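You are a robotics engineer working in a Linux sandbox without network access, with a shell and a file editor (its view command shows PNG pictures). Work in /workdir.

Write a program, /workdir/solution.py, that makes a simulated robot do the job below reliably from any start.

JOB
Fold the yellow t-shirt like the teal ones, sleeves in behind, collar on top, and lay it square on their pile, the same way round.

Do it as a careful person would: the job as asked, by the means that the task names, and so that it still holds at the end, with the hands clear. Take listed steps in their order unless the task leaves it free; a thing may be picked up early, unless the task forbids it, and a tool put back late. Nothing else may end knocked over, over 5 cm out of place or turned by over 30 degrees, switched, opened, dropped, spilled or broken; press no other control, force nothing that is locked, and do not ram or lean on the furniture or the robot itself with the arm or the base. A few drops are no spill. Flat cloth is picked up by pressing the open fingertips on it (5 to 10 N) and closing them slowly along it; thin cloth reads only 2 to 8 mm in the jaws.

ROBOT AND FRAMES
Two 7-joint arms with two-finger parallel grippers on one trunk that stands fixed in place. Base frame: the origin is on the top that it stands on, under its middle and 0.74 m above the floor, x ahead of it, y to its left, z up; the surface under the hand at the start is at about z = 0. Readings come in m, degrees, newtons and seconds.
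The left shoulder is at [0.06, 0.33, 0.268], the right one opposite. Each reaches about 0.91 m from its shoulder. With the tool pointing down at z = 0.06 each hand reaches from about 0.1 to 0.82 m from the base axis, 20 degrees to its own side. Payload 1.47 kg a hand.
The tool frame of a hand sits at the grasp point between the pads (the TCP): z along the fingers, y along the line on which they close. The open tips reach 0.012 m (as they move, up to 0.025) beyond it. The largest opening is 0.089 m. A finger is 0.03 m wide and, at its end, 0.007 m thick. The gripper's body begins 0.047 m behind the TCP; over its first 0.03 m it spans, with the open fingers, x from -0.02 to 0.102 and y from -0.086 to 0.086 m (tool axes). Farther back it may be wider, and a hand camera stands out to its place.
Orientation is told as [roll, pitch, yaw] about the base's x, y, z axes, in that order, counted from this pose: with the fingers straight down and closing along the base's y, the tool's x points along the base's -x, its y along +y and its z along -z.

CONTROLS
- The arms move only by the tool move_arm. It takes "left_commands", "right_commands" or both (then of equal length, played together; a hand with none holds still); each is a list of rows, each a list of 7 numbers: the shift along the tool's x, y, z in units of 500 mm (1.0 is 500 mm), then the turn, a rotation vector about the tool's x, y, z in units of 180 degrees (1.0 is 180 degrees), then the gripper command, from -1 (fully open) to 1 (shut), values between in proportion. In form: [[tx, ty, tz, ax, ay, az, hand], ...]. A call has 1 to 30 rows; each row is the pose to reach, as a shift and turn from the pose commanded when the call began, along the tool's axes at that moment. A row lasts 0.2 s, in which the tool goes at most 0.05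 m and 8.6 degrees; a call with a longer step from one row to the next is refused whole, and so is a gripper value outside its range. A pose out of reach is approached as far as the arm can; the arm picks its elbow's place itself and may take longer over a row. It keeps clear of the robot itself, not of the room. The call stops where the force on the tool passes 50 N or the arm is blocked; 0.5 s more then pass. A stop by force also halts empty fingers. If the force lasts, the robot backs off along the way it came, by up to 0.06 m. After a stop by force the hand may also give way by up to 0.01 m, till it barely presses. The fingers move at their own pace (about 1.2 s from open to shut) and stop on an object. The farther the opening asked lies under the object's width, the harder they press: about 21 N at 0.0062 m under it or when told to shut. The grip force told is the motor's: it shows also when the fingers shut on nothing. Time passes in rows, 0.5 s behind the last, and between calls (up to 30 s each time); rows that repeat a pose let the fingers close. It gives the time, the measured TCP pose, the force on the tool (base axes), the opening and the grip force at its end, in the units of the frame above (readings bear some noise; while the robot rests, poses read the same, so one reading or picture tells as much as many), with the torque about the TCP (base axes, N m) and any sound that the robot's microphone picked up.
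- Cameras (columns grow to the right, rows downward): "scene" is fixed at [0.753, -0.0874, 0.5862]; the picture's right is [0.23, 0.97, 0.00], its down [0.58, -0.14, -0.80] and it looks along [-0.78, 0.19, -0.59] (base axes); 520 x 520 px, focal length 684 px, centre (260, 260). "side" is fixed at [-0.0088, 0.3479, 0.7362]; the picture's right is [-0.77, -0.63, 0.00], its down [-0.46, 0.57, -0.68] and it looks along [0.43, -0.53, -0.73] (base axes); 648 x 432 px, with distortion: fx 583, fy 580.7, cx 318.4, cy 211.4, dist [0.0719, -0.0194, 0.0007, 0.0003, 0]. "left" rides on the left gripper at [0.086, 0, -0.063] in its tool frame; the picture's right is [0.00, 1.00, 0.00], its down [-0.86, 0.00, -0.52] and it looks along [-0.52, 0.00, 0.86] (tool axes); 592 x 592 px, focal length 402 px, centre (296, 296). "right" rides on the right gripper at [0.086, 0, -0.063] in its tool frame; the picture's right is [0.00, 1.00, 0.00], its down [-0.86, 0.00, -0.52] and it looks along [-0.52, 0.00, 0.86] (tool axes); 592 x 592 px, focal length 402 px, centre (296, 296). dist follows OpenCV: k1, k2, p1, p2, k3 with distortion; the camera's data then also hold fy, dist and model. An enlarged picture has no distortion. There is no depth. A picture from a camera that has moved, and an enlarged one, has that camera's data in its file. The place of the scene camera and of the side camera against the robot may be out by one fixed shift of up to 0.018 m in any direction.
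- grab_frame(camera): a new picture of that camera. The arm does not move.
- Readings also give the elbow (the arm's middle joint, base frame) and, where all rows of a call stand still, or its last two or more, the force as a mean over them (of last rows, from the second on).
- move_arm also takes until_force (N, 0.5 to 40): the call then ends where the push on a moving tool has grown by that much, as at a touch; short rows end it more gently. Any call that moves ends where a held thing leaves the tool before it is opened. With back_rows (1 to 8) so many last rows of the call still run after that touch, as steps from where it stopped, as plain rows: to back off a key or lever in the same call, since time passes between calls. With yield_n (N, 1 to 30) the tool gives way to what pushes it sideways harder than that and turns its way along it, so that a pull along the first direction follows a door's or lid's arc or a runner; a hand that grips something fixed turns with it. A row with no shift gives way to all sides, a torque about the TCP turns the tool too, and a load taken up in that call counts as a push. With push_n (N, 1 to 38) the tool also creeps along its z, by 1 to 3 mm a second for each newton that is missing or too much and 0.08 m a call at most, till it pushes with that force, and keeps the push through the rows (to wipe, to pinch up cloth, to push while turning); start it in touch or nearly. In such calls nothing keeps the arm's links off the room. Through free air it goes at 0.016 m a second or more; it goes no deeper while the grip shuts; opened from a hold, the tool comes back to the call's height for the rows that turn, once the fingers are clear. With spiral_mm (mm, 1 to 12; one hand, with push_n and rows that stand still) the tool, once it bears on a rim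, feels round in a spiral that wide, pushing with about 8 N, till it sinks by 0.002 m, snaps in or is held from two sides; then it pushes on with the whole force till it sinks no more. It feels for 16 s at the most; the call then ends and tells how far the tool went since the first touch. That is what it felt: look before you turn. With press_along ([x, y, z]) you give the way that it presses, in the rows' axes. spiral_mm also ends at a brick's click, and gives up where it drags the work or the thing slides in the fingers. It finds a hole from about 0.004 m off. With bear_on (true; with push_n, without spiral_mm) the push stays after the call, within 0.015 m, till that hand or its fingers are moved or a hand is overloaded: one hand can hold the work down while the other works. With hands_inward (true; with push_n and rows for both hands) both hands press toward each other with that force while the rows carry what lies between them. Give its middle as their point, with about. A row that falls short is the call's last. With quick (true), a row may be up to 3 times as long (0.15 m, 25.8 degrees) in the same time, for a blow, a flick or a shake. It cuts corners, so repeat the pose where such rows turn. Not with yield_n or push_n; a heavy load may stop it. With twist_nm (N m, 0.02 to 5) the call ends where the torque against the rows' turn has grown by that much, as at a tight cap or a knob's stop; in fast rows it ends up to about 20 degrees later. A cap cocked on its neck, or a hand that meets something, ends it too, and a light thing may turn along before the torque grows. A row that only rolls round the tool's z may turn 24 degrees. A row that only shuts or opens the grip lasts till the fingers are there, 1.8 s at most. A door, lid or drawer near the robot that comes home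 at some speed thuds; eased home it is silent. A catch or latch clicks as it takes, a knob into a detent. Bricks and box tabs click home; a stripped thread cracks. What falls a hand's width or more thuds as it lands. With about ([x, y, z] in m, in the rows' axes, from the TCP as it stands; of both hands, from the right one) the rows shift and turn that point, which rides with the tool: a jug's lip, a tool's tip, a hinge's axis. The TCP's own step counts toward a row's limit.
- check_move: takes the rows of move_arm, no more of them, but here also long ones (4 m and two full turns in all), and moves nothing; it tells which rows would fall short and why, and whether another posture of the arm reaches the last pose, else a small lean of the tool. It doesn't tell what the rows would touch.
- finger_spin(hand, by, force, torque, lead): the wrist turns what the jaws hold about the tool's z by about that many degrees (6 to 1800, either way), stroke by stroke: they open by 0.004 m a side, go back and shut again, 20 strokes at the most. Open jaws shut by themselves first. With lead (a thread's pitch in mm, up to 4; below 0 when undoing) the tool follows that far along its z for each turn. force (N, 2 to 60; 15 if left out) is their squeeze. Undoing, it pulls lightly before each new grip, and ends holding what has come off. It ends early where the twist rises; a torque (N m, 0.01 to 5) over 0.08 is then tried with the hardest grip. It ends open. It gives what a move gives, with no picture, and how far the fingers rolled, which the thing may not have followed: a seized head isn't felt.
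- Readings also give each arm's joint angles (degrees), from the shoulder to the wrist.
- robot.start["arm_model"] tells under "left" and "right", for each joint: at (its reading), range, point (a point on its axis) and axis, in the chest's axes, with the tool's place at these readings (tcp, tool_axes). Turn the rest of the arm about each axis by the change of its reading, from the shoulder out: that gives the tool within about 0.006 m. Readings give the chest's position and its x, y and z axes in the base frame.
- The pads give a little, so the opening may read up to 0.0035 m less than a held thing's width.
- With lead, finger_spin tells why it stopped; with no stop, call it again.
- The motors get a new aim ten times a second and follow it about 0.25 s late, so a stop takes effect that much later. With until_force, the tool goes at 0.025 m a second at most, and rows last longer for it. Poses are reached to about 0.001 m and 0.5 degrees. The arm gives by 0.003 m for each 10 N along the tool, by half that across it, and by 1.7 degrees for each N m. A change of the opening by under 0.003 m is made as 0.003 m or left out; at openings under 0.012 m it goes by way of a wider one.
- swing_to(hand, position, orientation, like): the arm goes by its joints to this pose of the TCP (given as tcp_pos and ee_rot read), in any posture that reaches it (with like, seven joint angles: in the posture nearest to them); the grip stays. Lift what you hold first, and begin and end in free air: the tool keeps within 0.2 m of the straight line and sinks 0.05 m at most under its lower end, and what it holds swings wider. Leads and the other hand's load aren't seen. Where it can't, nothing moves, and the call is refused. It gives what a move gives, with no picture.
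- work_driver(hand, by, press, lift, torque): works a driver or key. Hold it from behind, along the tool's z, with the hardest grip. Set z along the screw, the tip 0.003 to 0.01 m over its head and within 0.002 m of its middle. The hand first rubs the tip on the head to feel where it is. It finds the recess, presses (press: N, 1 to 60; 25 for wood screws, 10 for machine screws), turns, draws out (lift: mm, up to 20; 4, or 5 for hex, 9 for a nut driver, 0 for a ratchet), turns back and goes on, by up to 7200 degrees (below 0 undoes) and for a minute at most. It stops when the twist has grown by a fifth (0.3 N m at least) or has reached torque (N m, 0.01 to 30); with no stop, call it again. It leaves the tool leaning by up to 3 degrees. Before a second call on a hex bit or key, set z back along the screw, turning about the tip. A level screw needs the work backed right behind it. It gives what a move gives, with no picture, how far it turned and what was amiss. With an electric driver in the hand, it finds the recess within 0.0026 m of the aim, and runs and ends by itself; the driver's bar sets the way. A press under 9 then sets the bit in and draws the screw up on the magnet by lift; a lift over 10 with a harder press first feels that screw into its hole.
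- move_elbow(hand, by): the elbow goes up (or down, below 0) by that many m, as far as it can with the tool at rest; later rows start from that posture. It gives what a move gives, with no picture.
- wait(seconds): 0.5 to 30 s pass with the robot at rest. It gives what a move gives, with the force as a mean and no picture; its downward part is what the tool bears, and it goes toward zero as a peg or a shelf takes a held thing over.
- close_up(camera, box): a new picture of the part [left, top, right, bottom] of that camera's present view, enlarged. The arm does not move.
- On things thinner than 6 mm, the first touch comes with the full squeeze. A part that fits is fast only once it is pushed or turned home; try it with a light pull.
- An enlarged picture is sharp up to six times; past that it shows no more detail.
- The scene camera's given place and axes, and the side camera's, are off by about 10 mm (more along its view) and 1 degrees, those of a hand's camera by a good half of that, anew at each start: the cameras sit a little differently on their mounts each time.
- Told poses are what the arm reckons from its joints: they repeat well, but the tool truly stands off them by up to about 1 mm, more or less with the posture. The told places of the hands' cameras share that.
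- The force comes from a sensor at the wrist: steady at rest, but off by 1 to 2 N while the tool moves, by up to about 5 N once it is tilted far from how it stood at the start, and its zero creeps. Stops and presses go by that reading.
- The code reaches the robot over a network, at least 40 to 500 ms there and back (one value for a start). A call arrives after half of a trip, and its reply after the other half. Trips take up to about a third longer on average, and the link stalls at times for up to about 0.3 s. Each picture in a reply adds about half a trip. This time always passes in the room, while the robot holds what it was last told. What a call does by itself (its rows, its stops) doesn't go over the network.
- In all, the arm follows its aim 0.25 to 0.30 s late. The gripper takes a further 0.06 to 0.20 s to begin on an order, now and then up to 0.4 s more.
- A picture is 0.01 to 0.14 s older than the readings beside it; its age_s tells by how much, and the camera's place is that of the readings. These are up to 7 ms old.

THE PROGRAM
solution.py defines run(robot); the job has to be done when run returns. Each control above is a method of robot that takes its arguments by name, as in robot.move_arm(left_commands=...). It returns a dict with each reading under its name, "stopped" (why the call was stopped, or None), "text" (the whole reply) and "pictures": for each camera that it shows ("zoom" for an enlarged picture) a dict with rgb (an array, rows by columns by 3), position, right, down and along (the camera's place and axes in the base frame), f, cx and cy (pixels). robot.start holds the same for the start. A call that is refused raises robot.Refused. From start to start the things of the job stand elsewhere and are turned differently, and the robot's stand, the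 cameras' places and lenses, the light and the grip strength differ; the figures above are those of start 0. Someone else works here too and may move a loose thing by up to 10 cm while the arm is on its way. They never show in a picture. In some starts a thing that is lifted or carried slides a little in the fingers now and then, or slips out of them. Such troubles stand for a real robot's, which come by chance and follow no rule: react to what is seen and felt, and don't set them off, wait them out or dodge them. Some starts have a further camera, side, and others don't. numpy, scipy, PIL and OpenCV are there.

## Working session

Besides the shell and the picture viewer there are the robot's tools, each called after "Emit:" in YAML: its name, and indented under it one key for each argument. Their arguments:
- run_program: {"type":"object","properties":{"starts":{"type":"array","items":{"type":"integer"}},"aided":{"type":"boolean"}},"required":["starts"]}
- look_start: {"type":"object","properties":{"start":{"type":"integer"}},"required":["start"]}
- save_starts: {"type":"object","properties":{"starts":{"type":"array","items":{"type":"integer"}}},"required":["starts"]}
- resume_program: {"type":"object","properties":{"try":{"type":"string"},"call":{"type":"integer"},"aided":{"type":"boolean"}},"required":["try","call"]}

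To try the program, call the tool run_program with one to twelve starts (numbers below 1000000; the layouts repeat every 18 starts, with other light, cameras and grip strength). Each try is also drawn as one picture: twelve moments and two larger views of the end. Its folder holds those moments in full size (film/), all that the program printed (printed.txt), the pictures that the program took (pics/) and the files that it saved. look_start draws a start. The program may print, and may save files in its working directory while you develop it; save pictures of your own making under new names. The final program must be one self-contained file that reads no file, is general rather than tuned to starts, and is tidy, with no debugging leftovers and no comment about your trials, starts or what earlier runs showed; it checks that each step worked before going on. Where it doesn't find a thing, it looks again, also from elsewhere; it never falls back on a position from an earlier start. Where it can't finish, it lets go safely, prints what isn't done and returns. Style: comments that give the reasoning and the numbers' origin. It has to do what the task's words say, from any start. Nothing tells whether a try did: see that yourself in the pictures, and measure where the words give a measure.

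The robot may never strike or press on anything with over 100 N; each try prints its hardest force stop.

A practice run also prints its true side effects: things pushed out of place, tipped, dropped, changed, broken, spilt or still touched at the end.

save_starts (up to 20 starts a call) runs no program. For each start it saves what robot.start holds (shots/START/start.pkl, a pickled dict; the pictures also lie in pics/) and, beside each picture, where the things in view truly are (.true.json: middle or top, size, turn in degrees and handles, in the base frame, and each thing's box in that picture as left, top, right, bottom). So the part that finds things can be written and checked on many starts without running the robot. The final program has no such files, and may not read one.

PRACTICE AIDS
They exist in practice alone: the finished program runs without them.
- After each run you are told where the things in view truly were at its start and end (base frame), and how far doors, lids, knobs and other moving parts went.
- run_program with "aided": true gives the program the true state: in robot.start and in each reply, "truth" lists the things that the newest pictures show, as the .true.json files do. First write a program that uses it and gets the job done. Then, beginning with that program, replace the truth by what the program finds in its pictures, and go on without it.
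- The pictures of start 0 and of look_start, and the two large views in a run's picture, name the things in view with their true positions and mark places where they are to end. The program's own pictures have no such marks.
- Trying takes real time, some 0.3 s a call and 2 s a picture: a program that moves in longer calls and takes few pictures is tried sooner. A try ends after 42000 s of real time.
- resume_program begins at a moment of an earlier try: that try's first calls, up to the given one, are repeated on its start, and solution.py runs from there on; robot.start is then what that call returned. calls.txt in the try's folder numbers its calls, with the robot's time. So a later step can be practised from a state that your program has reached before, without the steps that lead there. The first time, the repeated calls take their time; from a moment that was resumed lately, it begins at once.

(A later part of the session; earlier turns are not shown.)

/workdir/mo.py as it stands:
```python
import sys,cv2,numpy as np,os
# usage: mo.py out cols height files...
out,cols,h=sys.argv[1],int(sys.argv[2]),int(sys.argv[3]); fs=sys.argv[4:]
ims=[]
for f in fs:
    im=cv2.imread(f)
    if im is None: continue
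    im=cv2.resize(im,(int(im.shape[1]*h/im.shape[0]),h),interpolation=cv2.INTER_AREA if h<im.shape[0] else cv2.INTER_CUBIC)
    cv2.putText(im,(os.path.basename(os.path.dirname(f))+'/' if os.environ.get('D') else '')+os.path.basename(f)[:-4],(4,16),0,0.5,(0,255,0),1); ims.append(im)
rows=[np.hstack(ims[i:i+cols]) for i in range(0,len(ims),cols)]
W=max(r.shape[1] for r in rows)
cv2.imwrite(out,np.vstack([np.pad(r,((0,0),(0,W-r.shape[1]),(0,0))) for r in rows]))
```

View /workdir/view/a.png

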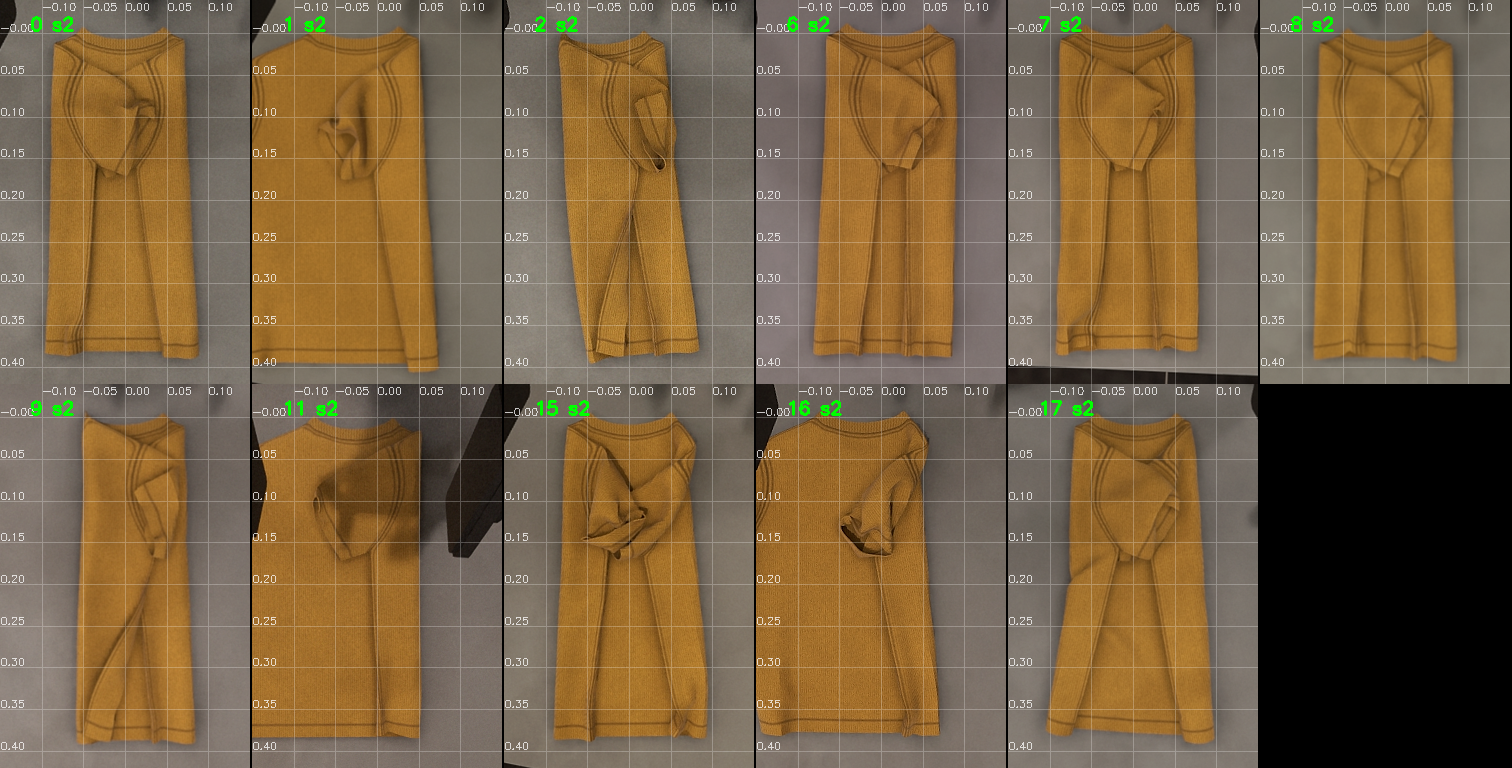

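```bash
cd /workdir; python3 stages.py 004 s3,s4 0,6,7,8,9,11; grep -h "^s[1234]" runs/004_start[0678]/log.txt | sed "s/.*'centre'/c/; s/'corners.*'top_z'/top/" | cut -c1-220; grep -h "pinched\|shut\|lifted\|table\|under" runs/004_start[078]/log.txt | cut -c1-150
```

```text
c: [0.285, -0.001, 0.004], top: 0.027, 'own_corners': [[0.473, 0.11, 0.008], [0.507, -0.084, 0.002], [0.22, -0.218, 0.003], [0.203, -0.03, 0.027]], 'lies_open': 0.8, 'neck': [0.102, -0.006, 0.002]}
c: [0.282, 0.019, 0.007], top: 0.034, 'own_corners': [[0.475, 0.105, 0.009], [0.487, 0.004, 0.018], [0.184, 0.039, 0.023], [0.205, -0.03, 0.021]], 'lies_open': 0.56, 'neck': [0.104, -0.01, 0.002]}
c: [0.176, -0.005, 0.015], top: 0.054, 'own_corners': [[0.137, 0.033, 0.036], [0.133, -0.046, 0.036], [0.176, 0.032, 0.015], [0.207, -0.035, 0.02]], 'lies_open': 0.23, 'neck': [0.107, -0.014, 0.002]}
c: [0.449, -0.346, 0.056], top: 0.089, 'own_corners': [[0.351, -0.392, 0.046], [0.365, -0.29, 0.042], [0.47, -0.388, 0.049], [0.463, -0.293, 0.052]], 'lies_open': 0.26, 'neck': [0.359, -0.344, 0.065]}
c: [0.32, -0.024, 0.004], top: 0.019, 'own_corners': [[0.52, 0.042, 0.014], [0.529, -0.135, 0.002], [0.226, -0.227, 0.003], [0.233, -0.056, 0.019]], 'lies_open': 0.79, 'neck': [0.139, 0.0, 0.002]}
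c: [0.319, 0.01, 0.007], top: 0.03, 'own_corners': [[0.519, 0.042, 0.014], [0.519, -0.015, 0.018], [0.227, 0.063, 0.027], [0.234, -0.024, 0.017]], 'lies_open': 0.51, 'neck': [0.14, 0.0, 0.002]}
c: [0.245, 0.002, 0.013], top: 0.051, 'own_corners': [[0.137, 0.025, 0.004], [0.233, -0.105, 0.003], [0.228, 0.067, 0.015], [0.238, -0.028, 0.015]], 'lies_open': 0.28, 'neck': [0.145, -0.001, 0.002]}
c: [0.3, -0.434, 0.062], top: 0.099, 'own_corners': [[0.264, -0.476, 0.042], [0.264, -0.353, 0.056], [0.264, -0.487, 0.07], [0.29, -0.39, 0.072]], 'lies_open': 0.22, 'neck': [0.231, -0.431, 0.043]}
c: [0.376, 0.004, 0.005], top: 0.029, 'own_corners': [[0.575, 0.072, 0.016], [0.585, -0.108, 0.002], [0.282, -0.2, 0.002], [0.292, -0.001, 0.018]], 'lies_open': 0.78, 'neck': [0.196, 0.025, 0.002]}
c: [0.378, 0.034, 0.007], top: 0.028, 'own_corners': [[0.576, 0.079, 0.016], [0.575, -0.003, 0.011], [0.28, 0.072, 0.02], [0.296, 0.0, 0.016]], 'lies_open': 0.53, 'neck': [0.199, 0.023, 0.002]}
c: [0.291, 0.033, 0.012], top: 0.043, 'own_corners': [[0.183, 0.072, 0.013], [0.193, -0.019, 0.011], [0.278, 0.072, 0.016], [0.295, -0.001, 0.015]], 'lies_open': 0.27, 'neck': [0.2, 0.019, 0.002]}
c: [0.419, -0.367, 0.062], top: 0.112, 'own_corners': [[0.358, -0.419, 0.045], [0.357, -0.339, 0.043], [0.416, -0.409, 0.065], [0.405, -0.342, 0.055]], 'lies_open': 0.2, 'neck': [0.338, -0.387, 0.042]}
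c: [0.34, 0.031, 0.004], top: 0.024, 'own_corners': [[0.544, 0.087, 0.016], [0.538, -0.099, 0.002], [0.228, -0.164, 0.002], [0.247, 0.018, 0.024]], 'lies_open': 0.79, 'neck': [0.162, 0.07, 0.002]}
c: [0.343, 0.057, 0.007], top: 0.024, 'own_corners': [[0.546, 0.085, 0.016], [0.538, 0.016, 0.012], [0.247, 0.101, 0.024], [0.251, 0.026, 0.017]], 'lies_open': 0.53, 'neck': [0.164, 0.067, 0.002]}
c: [0.274, 0.072, 0.013], top: 0.049, 'own_corners': [[0.251, 0.159, 0.037], [0.162, 0.045, 0.005], [0.246, 0.111, 0.014], [0.253, 0.027, 0.014]], 'lies_open': 0.31, 'neck': [0.168, 0.068, 0.002]}
c: [0.436, -0.368, 0.058], top: 0.094, 'own_corners': [[0.419, -0.466, 0.041], [0.405, -0.333, 0.042], [0.306, -0.325, 0.002], [0.395, -0.34, 0.056]], 'lies_open': 0.3, 'neck': [0.373, -0.378, 0.043]}
pinched    t=22.0 l [0.436, 0.193, 0.027] op 0.0012 F [-0.7, 1.7, 7.1] | r [0.166, 0.218, 0.027] op 0.0023 F [-0.9, -0.1, 6.9]  
pinched    t=46.2 l [0.243, -0.199, 0.027] op 0.0023 F [0.1, -1.0, 6.9] | r [0.486, -0.077, 0.026] op 0.0007 F [-1.1, -1.0, 7.4]  
pinched    t=67.8 l [0.453, 0.12, 0.03] op 0.0039 F [-0.8, 1.0, 6.4] | r [0.478, -0.012, 0.029] op 0.0037 F [-0.5, -2.2, 6.9]  
pinched    t=90.8 l [0.36, 0.268, 0.159] op 0.0299 F [0.0, 0.2, -0.1] | r [0.217, -0.0, 0.032] op 0.0085 F [1.9, -0.7, 8.2]  
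lifted     t=94.5 l [0.313, 0.246, 0.18] op 0.0888 F [-0.1, 0.6, -2.2] | r [0.15, -0.016, 0.287] op 0.0080 F [-0.3, 0.0, -0.4]  
pinched    t=16.0 l [0.554, 0.17, 0.027] op 0.0036 F [0.0, 0.6, 6.2] | r [0.289, 0.231, 0.027] op 0.0024 F [-0.1, 1.7, 5.9]  
pinched    t=35.6 l [0.308, -0.178, 0.027] op 0.0028 F [0.0, -0.8, 6.6] | r [0.566, -0.09, 0.027] op 0.0024 F [-1.7, -1.1, 8.2]  
pinched    t=57.2 l [0.546, 0.091, 0.029] op 0.0048 F [-1.1, 0.2, 8.0] | r [0.553, -0.027, 0.029] op 0.0064 F [1.4, 0.4, 6.5]  
pinched    t=77.5 l [0.36, 0.27, 0.16] op 0.0296 F [0.0, 0.3, -0.2] | r [0.317, 0.026, 0.034] op 0.0100 F [2.0, -0.4, 8.7]  
lifted     t=80.7 l [0.433, 0.282, 0.18] op 0.0884 F [0.2, 0.0, 0.2] | r [0.272, 0.022, 0.286] op 0.0096 F [0.0, -0.2, -0.7]  
pinched    t=18.0 l [0.532, 0.172, 0.027] op 0.0036 F [0.1, 1.9, 6.7] | r [0.274, 0.256, 0.027] op 0.0040 F [0.5, 1.2, 7.4]  
pinched    t=41.2 l [0.257, -0.136, 0.027] op 0.0036 F [-0.1, 0.0, 6.7] | r [0.521, -0.072, 0.027] op 0.0036 F [-0.1, -1.9, 7.2]  
pinched    t=60.9 l [0.528, 0.108, 0.029] op 0.0032 F [1.4, -0.7, 5.2] | r [0.523, -0.01, 0.029] op 0.0052 F [1.9, 0.3, 6.5]  
table at -0.0008350168130819638
under      t=83.1 l [0.36, 0.27, 0.16] op 0.0304 F [0.3, 0.7, 0.3] | r [0.335, 0.086, 0.037] op 0.0497 F [0.8, 0.0, 0.4]  
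shut       t=86.5 l [0.36, 0.27, 0.16] op 0.0304 F [0.4, 0.6, 0.2] | r [0.35, 0.086, 0.028] op 0.0072 F [-1.1, -0.4, 3.6]  
lifted     t=90.2 l [0.43, 0.349, 0.18] op 0.0884 F [0.1, 0.6, -0.2] | r [0.268, 0.09, 0.288] op 0.0068 F [0.1, -0.2, -0.3]  
```

View /workdir/view/a.png

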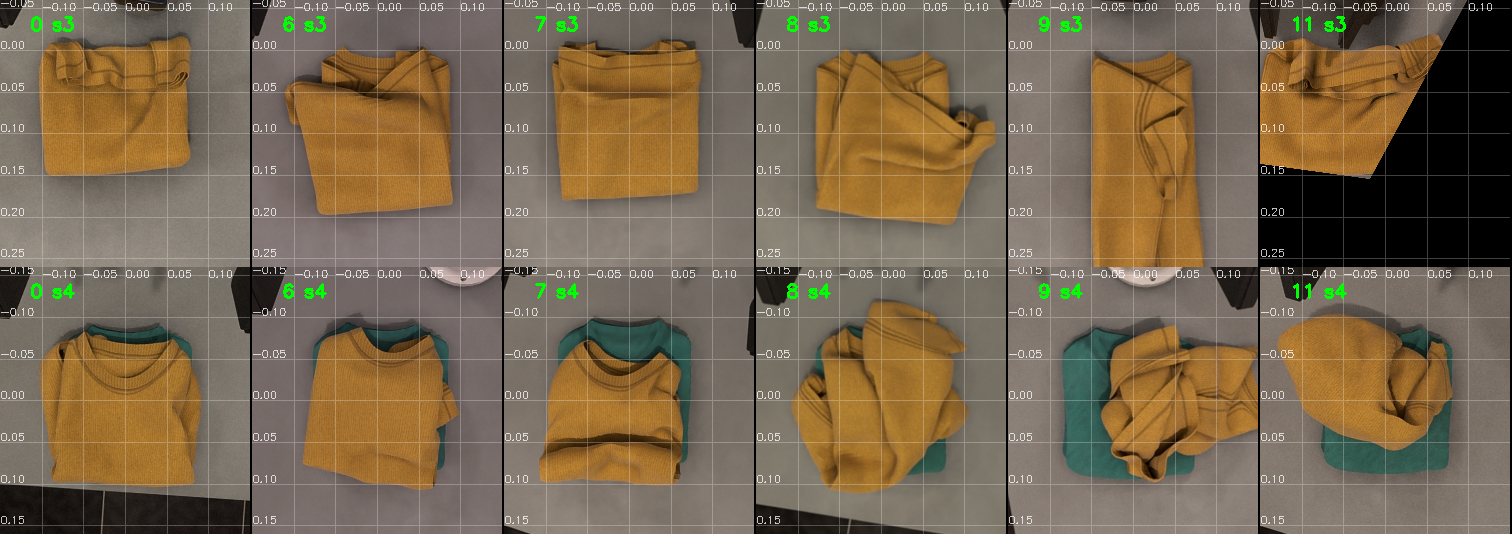

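```bash
cd /workdir/runs; D=1 python3 ../mo.py ../view/a.png 5 300 004_start{0,6,7,8}/{g2,c2,g3,hang,laid}.png
```

```text
(no output)
```

View /workdir/view/a.png

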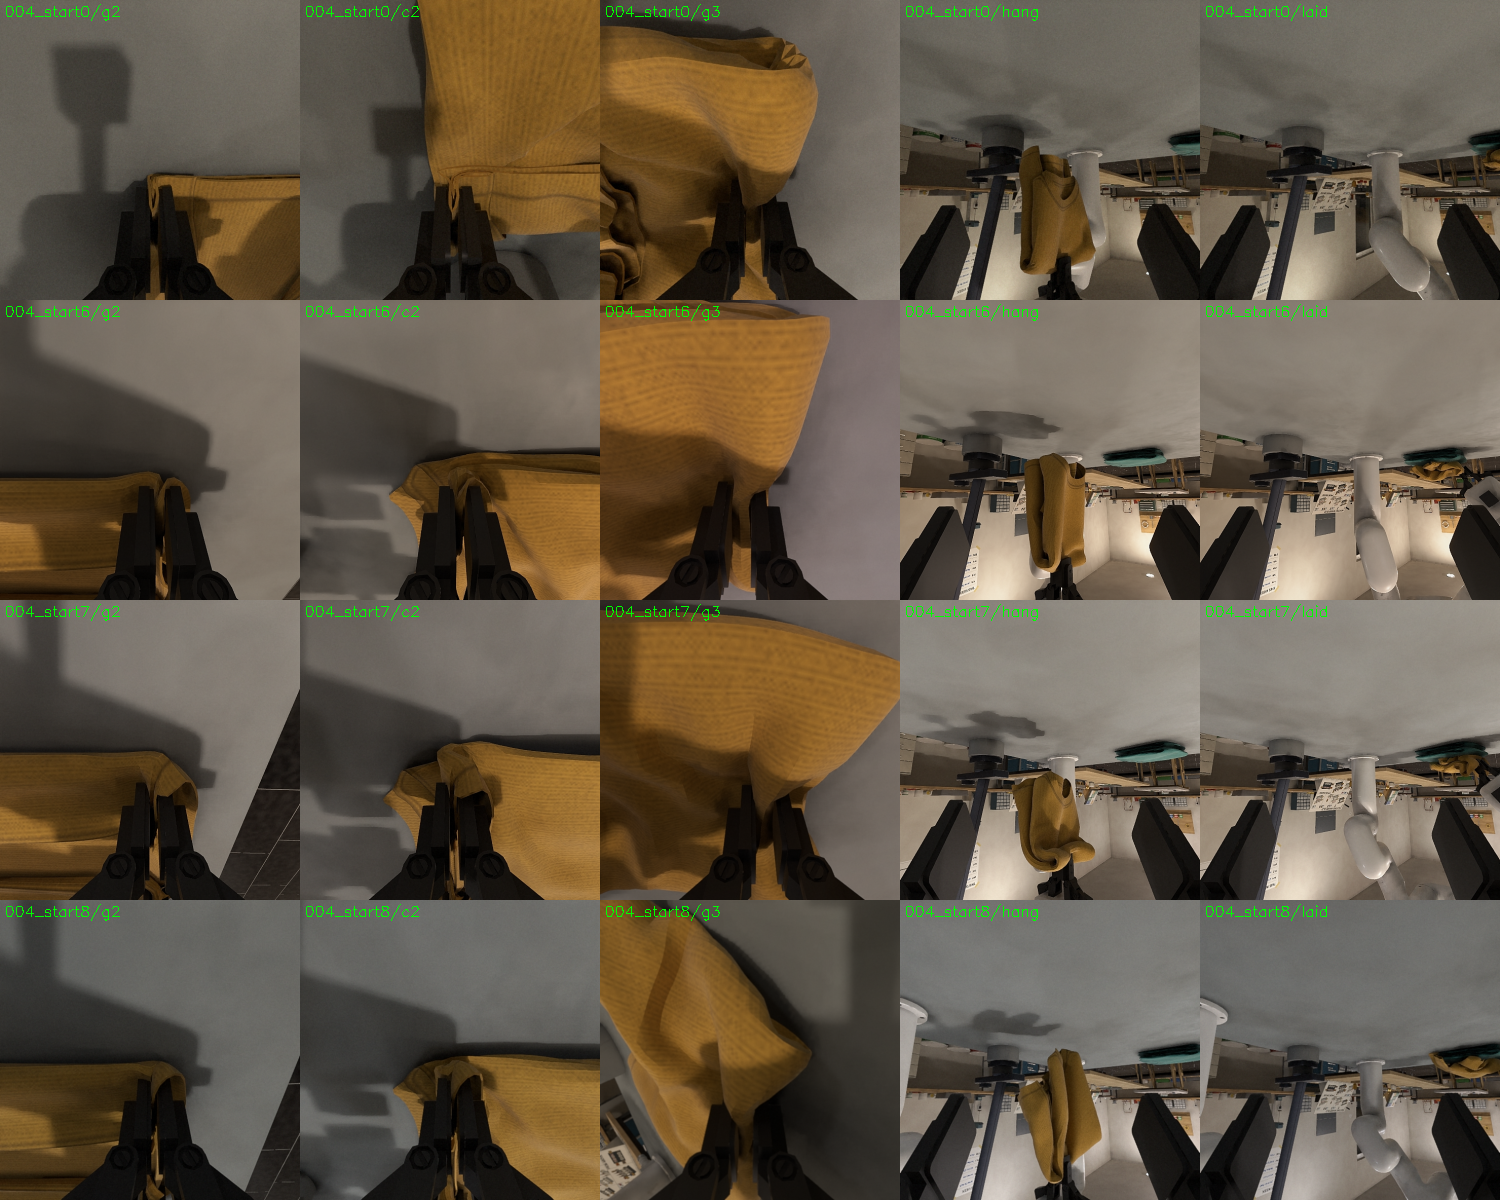

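```bash
cd /workdir/runs; cat 004_start4/printed.txt | head -5; ls 004_start4/film; cat 004_start9/calls.txt | tr '\n' ';' | cut -c1-1300; echo; cut -c1-170 004_start9/log.txt | grep -v "^s[0-9]\|^{"; for s in 1 11 16; do grep "^s[01]" 004_start$s/log.txt | sed "s/.*'centre'/c/; s/'corners.*'top_z'/top/" | cut -c1-220; grep -m2 "pinched\|carried" 004_start$s/log.txt; done; python3 ../mo.py ../view/a.png 4 330 $(ls 004_start4/film/*.png | tail -2) 004_start9/g2.png 004_start9/c2.png
```

```text
Traceback (most recent call last):
00_0s.png
01_0s.png
02_0s.png
03_6s.png
04_6s.png
05_6s.png
06_6s.png
07_6s.png
08_6s.png
09_10s.png
10_10s.png
11_10s.png
1 2.3 s move_arm;2 4.5 s move_arm;3 4.7 s grab_frame;4 7.5 s move_arm;5 7.7 s grab_frame;6 9.7 s move_arm;7 11.6 s move_arm;8 12.7 s move_arm;9 15.6 s move_arm;10 15.8 s grab_frame;11 19.0 s move_arm;12 19.2 s grab_frame;13 22.4 s move_arm;14 25.0 s move_arm;15 26.9 s move_arm;16 27.1 s grab_frame;17 30.4 s move_arm;18 32.8 s move_arm;19 33.9 s move_arm;20 36.6 s move_arm;21 36.8 s grab_frame;22 40.4 s move_arm;23 40.6 s grab_frame;24 44.2 s move_arm;25 45.9 s move_arm;26 48.0 s move_arm;27 48.2 s grab_frame;28 51.2 s move_arm;29 52.5 s move_arm;30 53.6 s move_arm;31 56.4 s move_arm;32 56.6 s grab_frame;33 58.3 s move_arm;34 58.5 s grab_frame;35 61.4 s move_arm;36 63.3 s move_arm;37 66.1 s move_arm;38 66.3 s grab_frame;39 69.7 s move_arm;40 71.5 s move_arm;41 73.7 s move_arm;42 75.4 s move_arm;43 75.6 s grab_frame;44 78.6 s move_arm;45 78.8 s grab_frame;46 82.3 s move_arm;47 82.4 s grab_frame;48 88.1 s move_arm;49 88.2 s grab_frame;50 92.1 s move_arm;51 92.3 s grab_frame;52 95.7 s move_arm;53 99.5 s move_arm;54 99.6 s grab_frame;

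9 (0.03, 0.04, 30, 1.0, 0.03, 'hv', 'scoop')
pinched    t=15.6 l [0.465, 0.15, 0.028] op 0.0047 F [-0.2, 2.3, 7.5] | r [0.2, 0.21, 0.027] op 0.0045 F [-0.6, 2.2, 7.1]  
carried    t=19.0 l [0.465, 0.067, 0.03] op 0.0047 F [-0.5, -0.2, 0.6] | r [0.211, -0.02, 0.033] op 0.0032 F [0.3, -0.2, 2.4]  
pinched    t=36.6 l [0.221, -0.182, 0.028] op 0.0040 F [0.4, -1.8, 6.8] | r [0.478, -0.095, 0.027] op 0.0047 F [-0.1, -1.4, 5.8]  
carried    t=40.4 l [0.208, 0.047, 0.035] op 0.0040 F [1.0, -0.1, 1.1] | r [0.47, -0.014, 0.032] op 0.0045 F [-0.2, 0.7, 1.5]  
strip 0.3894118350337382 0.0032084419181850287 0.011824559883571752 0.00383482730479916 0.14176835247783195
pinched    t=56.4 l [0.477, 0.112, 0.029] op 0.0032 F [-1.6, -1.4, 6.3] | r [0.484, -0.038, 0.026] op 0.0000 F [-0.2, 3.6, 7.4]  
carried    t=58.3 l [0.454, 0.113, 0.091] op 0.0027 F [0.0, -0.4, 0.2] | r [0.459, -0.04, 0.091] op 0.0000 F [0.1, 0.1, -0.2] stopped in row 5 (right hand): the arm was b
package 0.00047256622479832443 0.3448717201890282 -0.051209360399347176 0.09853996086662505
down       t=73.7 l [0.36, 0.27, 0.161] op 0.0295 F [0.0, 0.0, -0.1] | r [0.459, 0.048, 0.043] op 0.0495 F [-0.1, -0.4, 1.5] stopped in row 4 (right hand): the force on t
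table at 0.005364983186918054
under      t=75.4 l [0.36, 0.27, 0.161] op 0.0295 F [0.0, -0.1, -0.1] | r [0.414, 0.046, 0.044] op 0.0495 F [0.2, 0.5, 1.0]  
shut       t=78.6 l [0.36, 0.27, 0.161] op 0.0295 F [0.1, -0.1, -0.1] | r [0.43, 0.048, 0.034] op 0.0035 F [-0.4, 0.0, 0.6]  
lifted     t=82.3 l [0.498, 0.3, 0.178] op 0.0887 F [-0.5, 0.3, -0.4] | r [0.347, 0.042, 0.289] op 0.0035 F [-0.3, 0.3, -0.5]  ['left hand out of reach, approached as far
over pile  t=88.1 l [0.498, 0.3, 0.178] op 0.0887 F [-0.4, 0.4, -0.3] | r [0.246, -0.386, 0.29] op 0.0032 F [0.1, 0.6, 0.1]  
laid       t=92.1 l [0.498, 0.3, 0.178] op 0.0887 F [-0.3, 0.4, -0.4] | r [0.364, -0.406, 0.076] op 0.0032 F [-0.2, 0.1, -0.1]  
wall 2255.3872952461243
c: [0.351, 0.04, 0.002], top: 0.008, 'own_corners': [[0.523, 0.227, 0.002], [0.581, -0.068, 0.003], [0.296, -0.205, 0.003], [0.208, 0.246, 0.003]], 'lies_open': 1.0, 'neck': [0.175, 0.005, 0.002]}
c: [0.363, -0.014, 0.005], top: 0.041, 'own_corners': [[0.549, 0.11, 0.006], [0.586, -0.095, 0.002], [0.302, -0.231, 0.001], [0.289, -0.031, 0.028]], 'lies_open': 0.8, 'neck': [0.181, -0.02, 0.002]}
pinched    t=21.0 l [0.508, 0.211, 0.027] op 0.0013 F [-1.9, 1.5, 7.2] | r [0.237, 0.233, 0.028] op 0.0019 F [-0.9, -0.4, 7.6]  
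carried    t=24.2 l [0.526, 0.102, 0.031] op 0.0000 F [-0.7, -0.3, -1.8] | r [0.287, -0.022, 0.03] op 0.0016 F [0.5, 0.1, 0.2]  
c: [0.284, 0.055, 0.002], top: 0.008, 'own_corners': [[0.465, 0.234, 0.002], [0.509, -0.063, 0.003], [0.218, -0.187, 0.003], [0.15, 0.268, 0.003]], 'lies_open': 1.0, 'neck': [0.106, 0.029, 0.002]}
c: [0.294, -0.001, 0.004], top: 0.021, 'own_corners': [[0.483, 0.09, 0.016], [0.514, -0.091, 0.002], [0.223, -0.214, 0.002], [0.201, -0.03, 0.018]], 'lies_open': 0.79, 'neck': [0.112, 0.001, 0.002]}
pinched    t=16.1 l [0.45, 0.211, 0.027] op 0.0037 F [-0.8, 1.3, 7.6] | r [0.18, 0.247, 0.027] op 0.0033 F [0.1, 1.0, 6.7]  
carried    t=19.4 l [0.461, 0.112, 0.028] op 0.0033 F [0.2, 0.2, 0.3] | r [0.215, 0.0, 0.029] op 0.0033 F [0.1, -0.1, 0.4]  
c: [0.322, 0.045, 0.002], top: 0.008, 'own_corners': [[0.508, 0.219, 0.002], [0.544, -0.08, 0.002], [0.249, -0.195, 0.003], [0.195, 0.262, 0.003]], 'lies_open': 1.0, 'neck': [0.143, 0.024, 0.002]}
c: [0.332, -0.006, 0.006], top: 0.047, 'own_corners': [[0.523, 0.094, 0.015], [0.546, -0.104, 0.002], [0.252, -0.218, 0.001], [0.289, 0.013, 0.027]], 'lies_open': 0.79, 'neck': [0.149, 0.001, 0.002]}
pinched    t=20.1 l [0.493, 0.189, 0.027] op 0.0024 F [0.0, 0.7, 6.9] | r [0.224, 0.232, 0.027] op 0.0019 F [0.2, -0.4, 7.8]  
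carried    t=24.1 l [0.499, 0.108, 0.03] op 0.0019 F [0.5, 0.3, 0.9] | r [0.25, 0.004, 0.031] op 0.0019 F [-0.1, -0.2, 0.1]  
```

View /workdir/view/a.png

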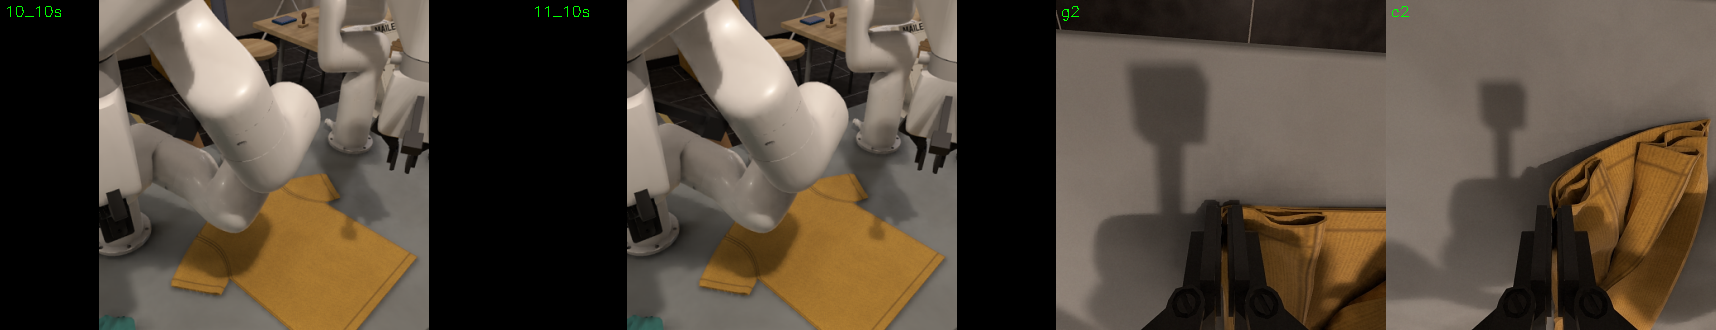

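```bash
cd /workdir/runs; ls 004_start9/film; python3 ../mo.py ../view/a.png 4 380 004_start9/film/0[3579]*.png
```

```text
00_0s.png
01_8s.png
02_19s.png
03_25s.png
04_37s.png
05_44s.png
06_56s.png
07_63s.png
08_75s.png
09_82s.png
10_96s.png
11_100s.png
```

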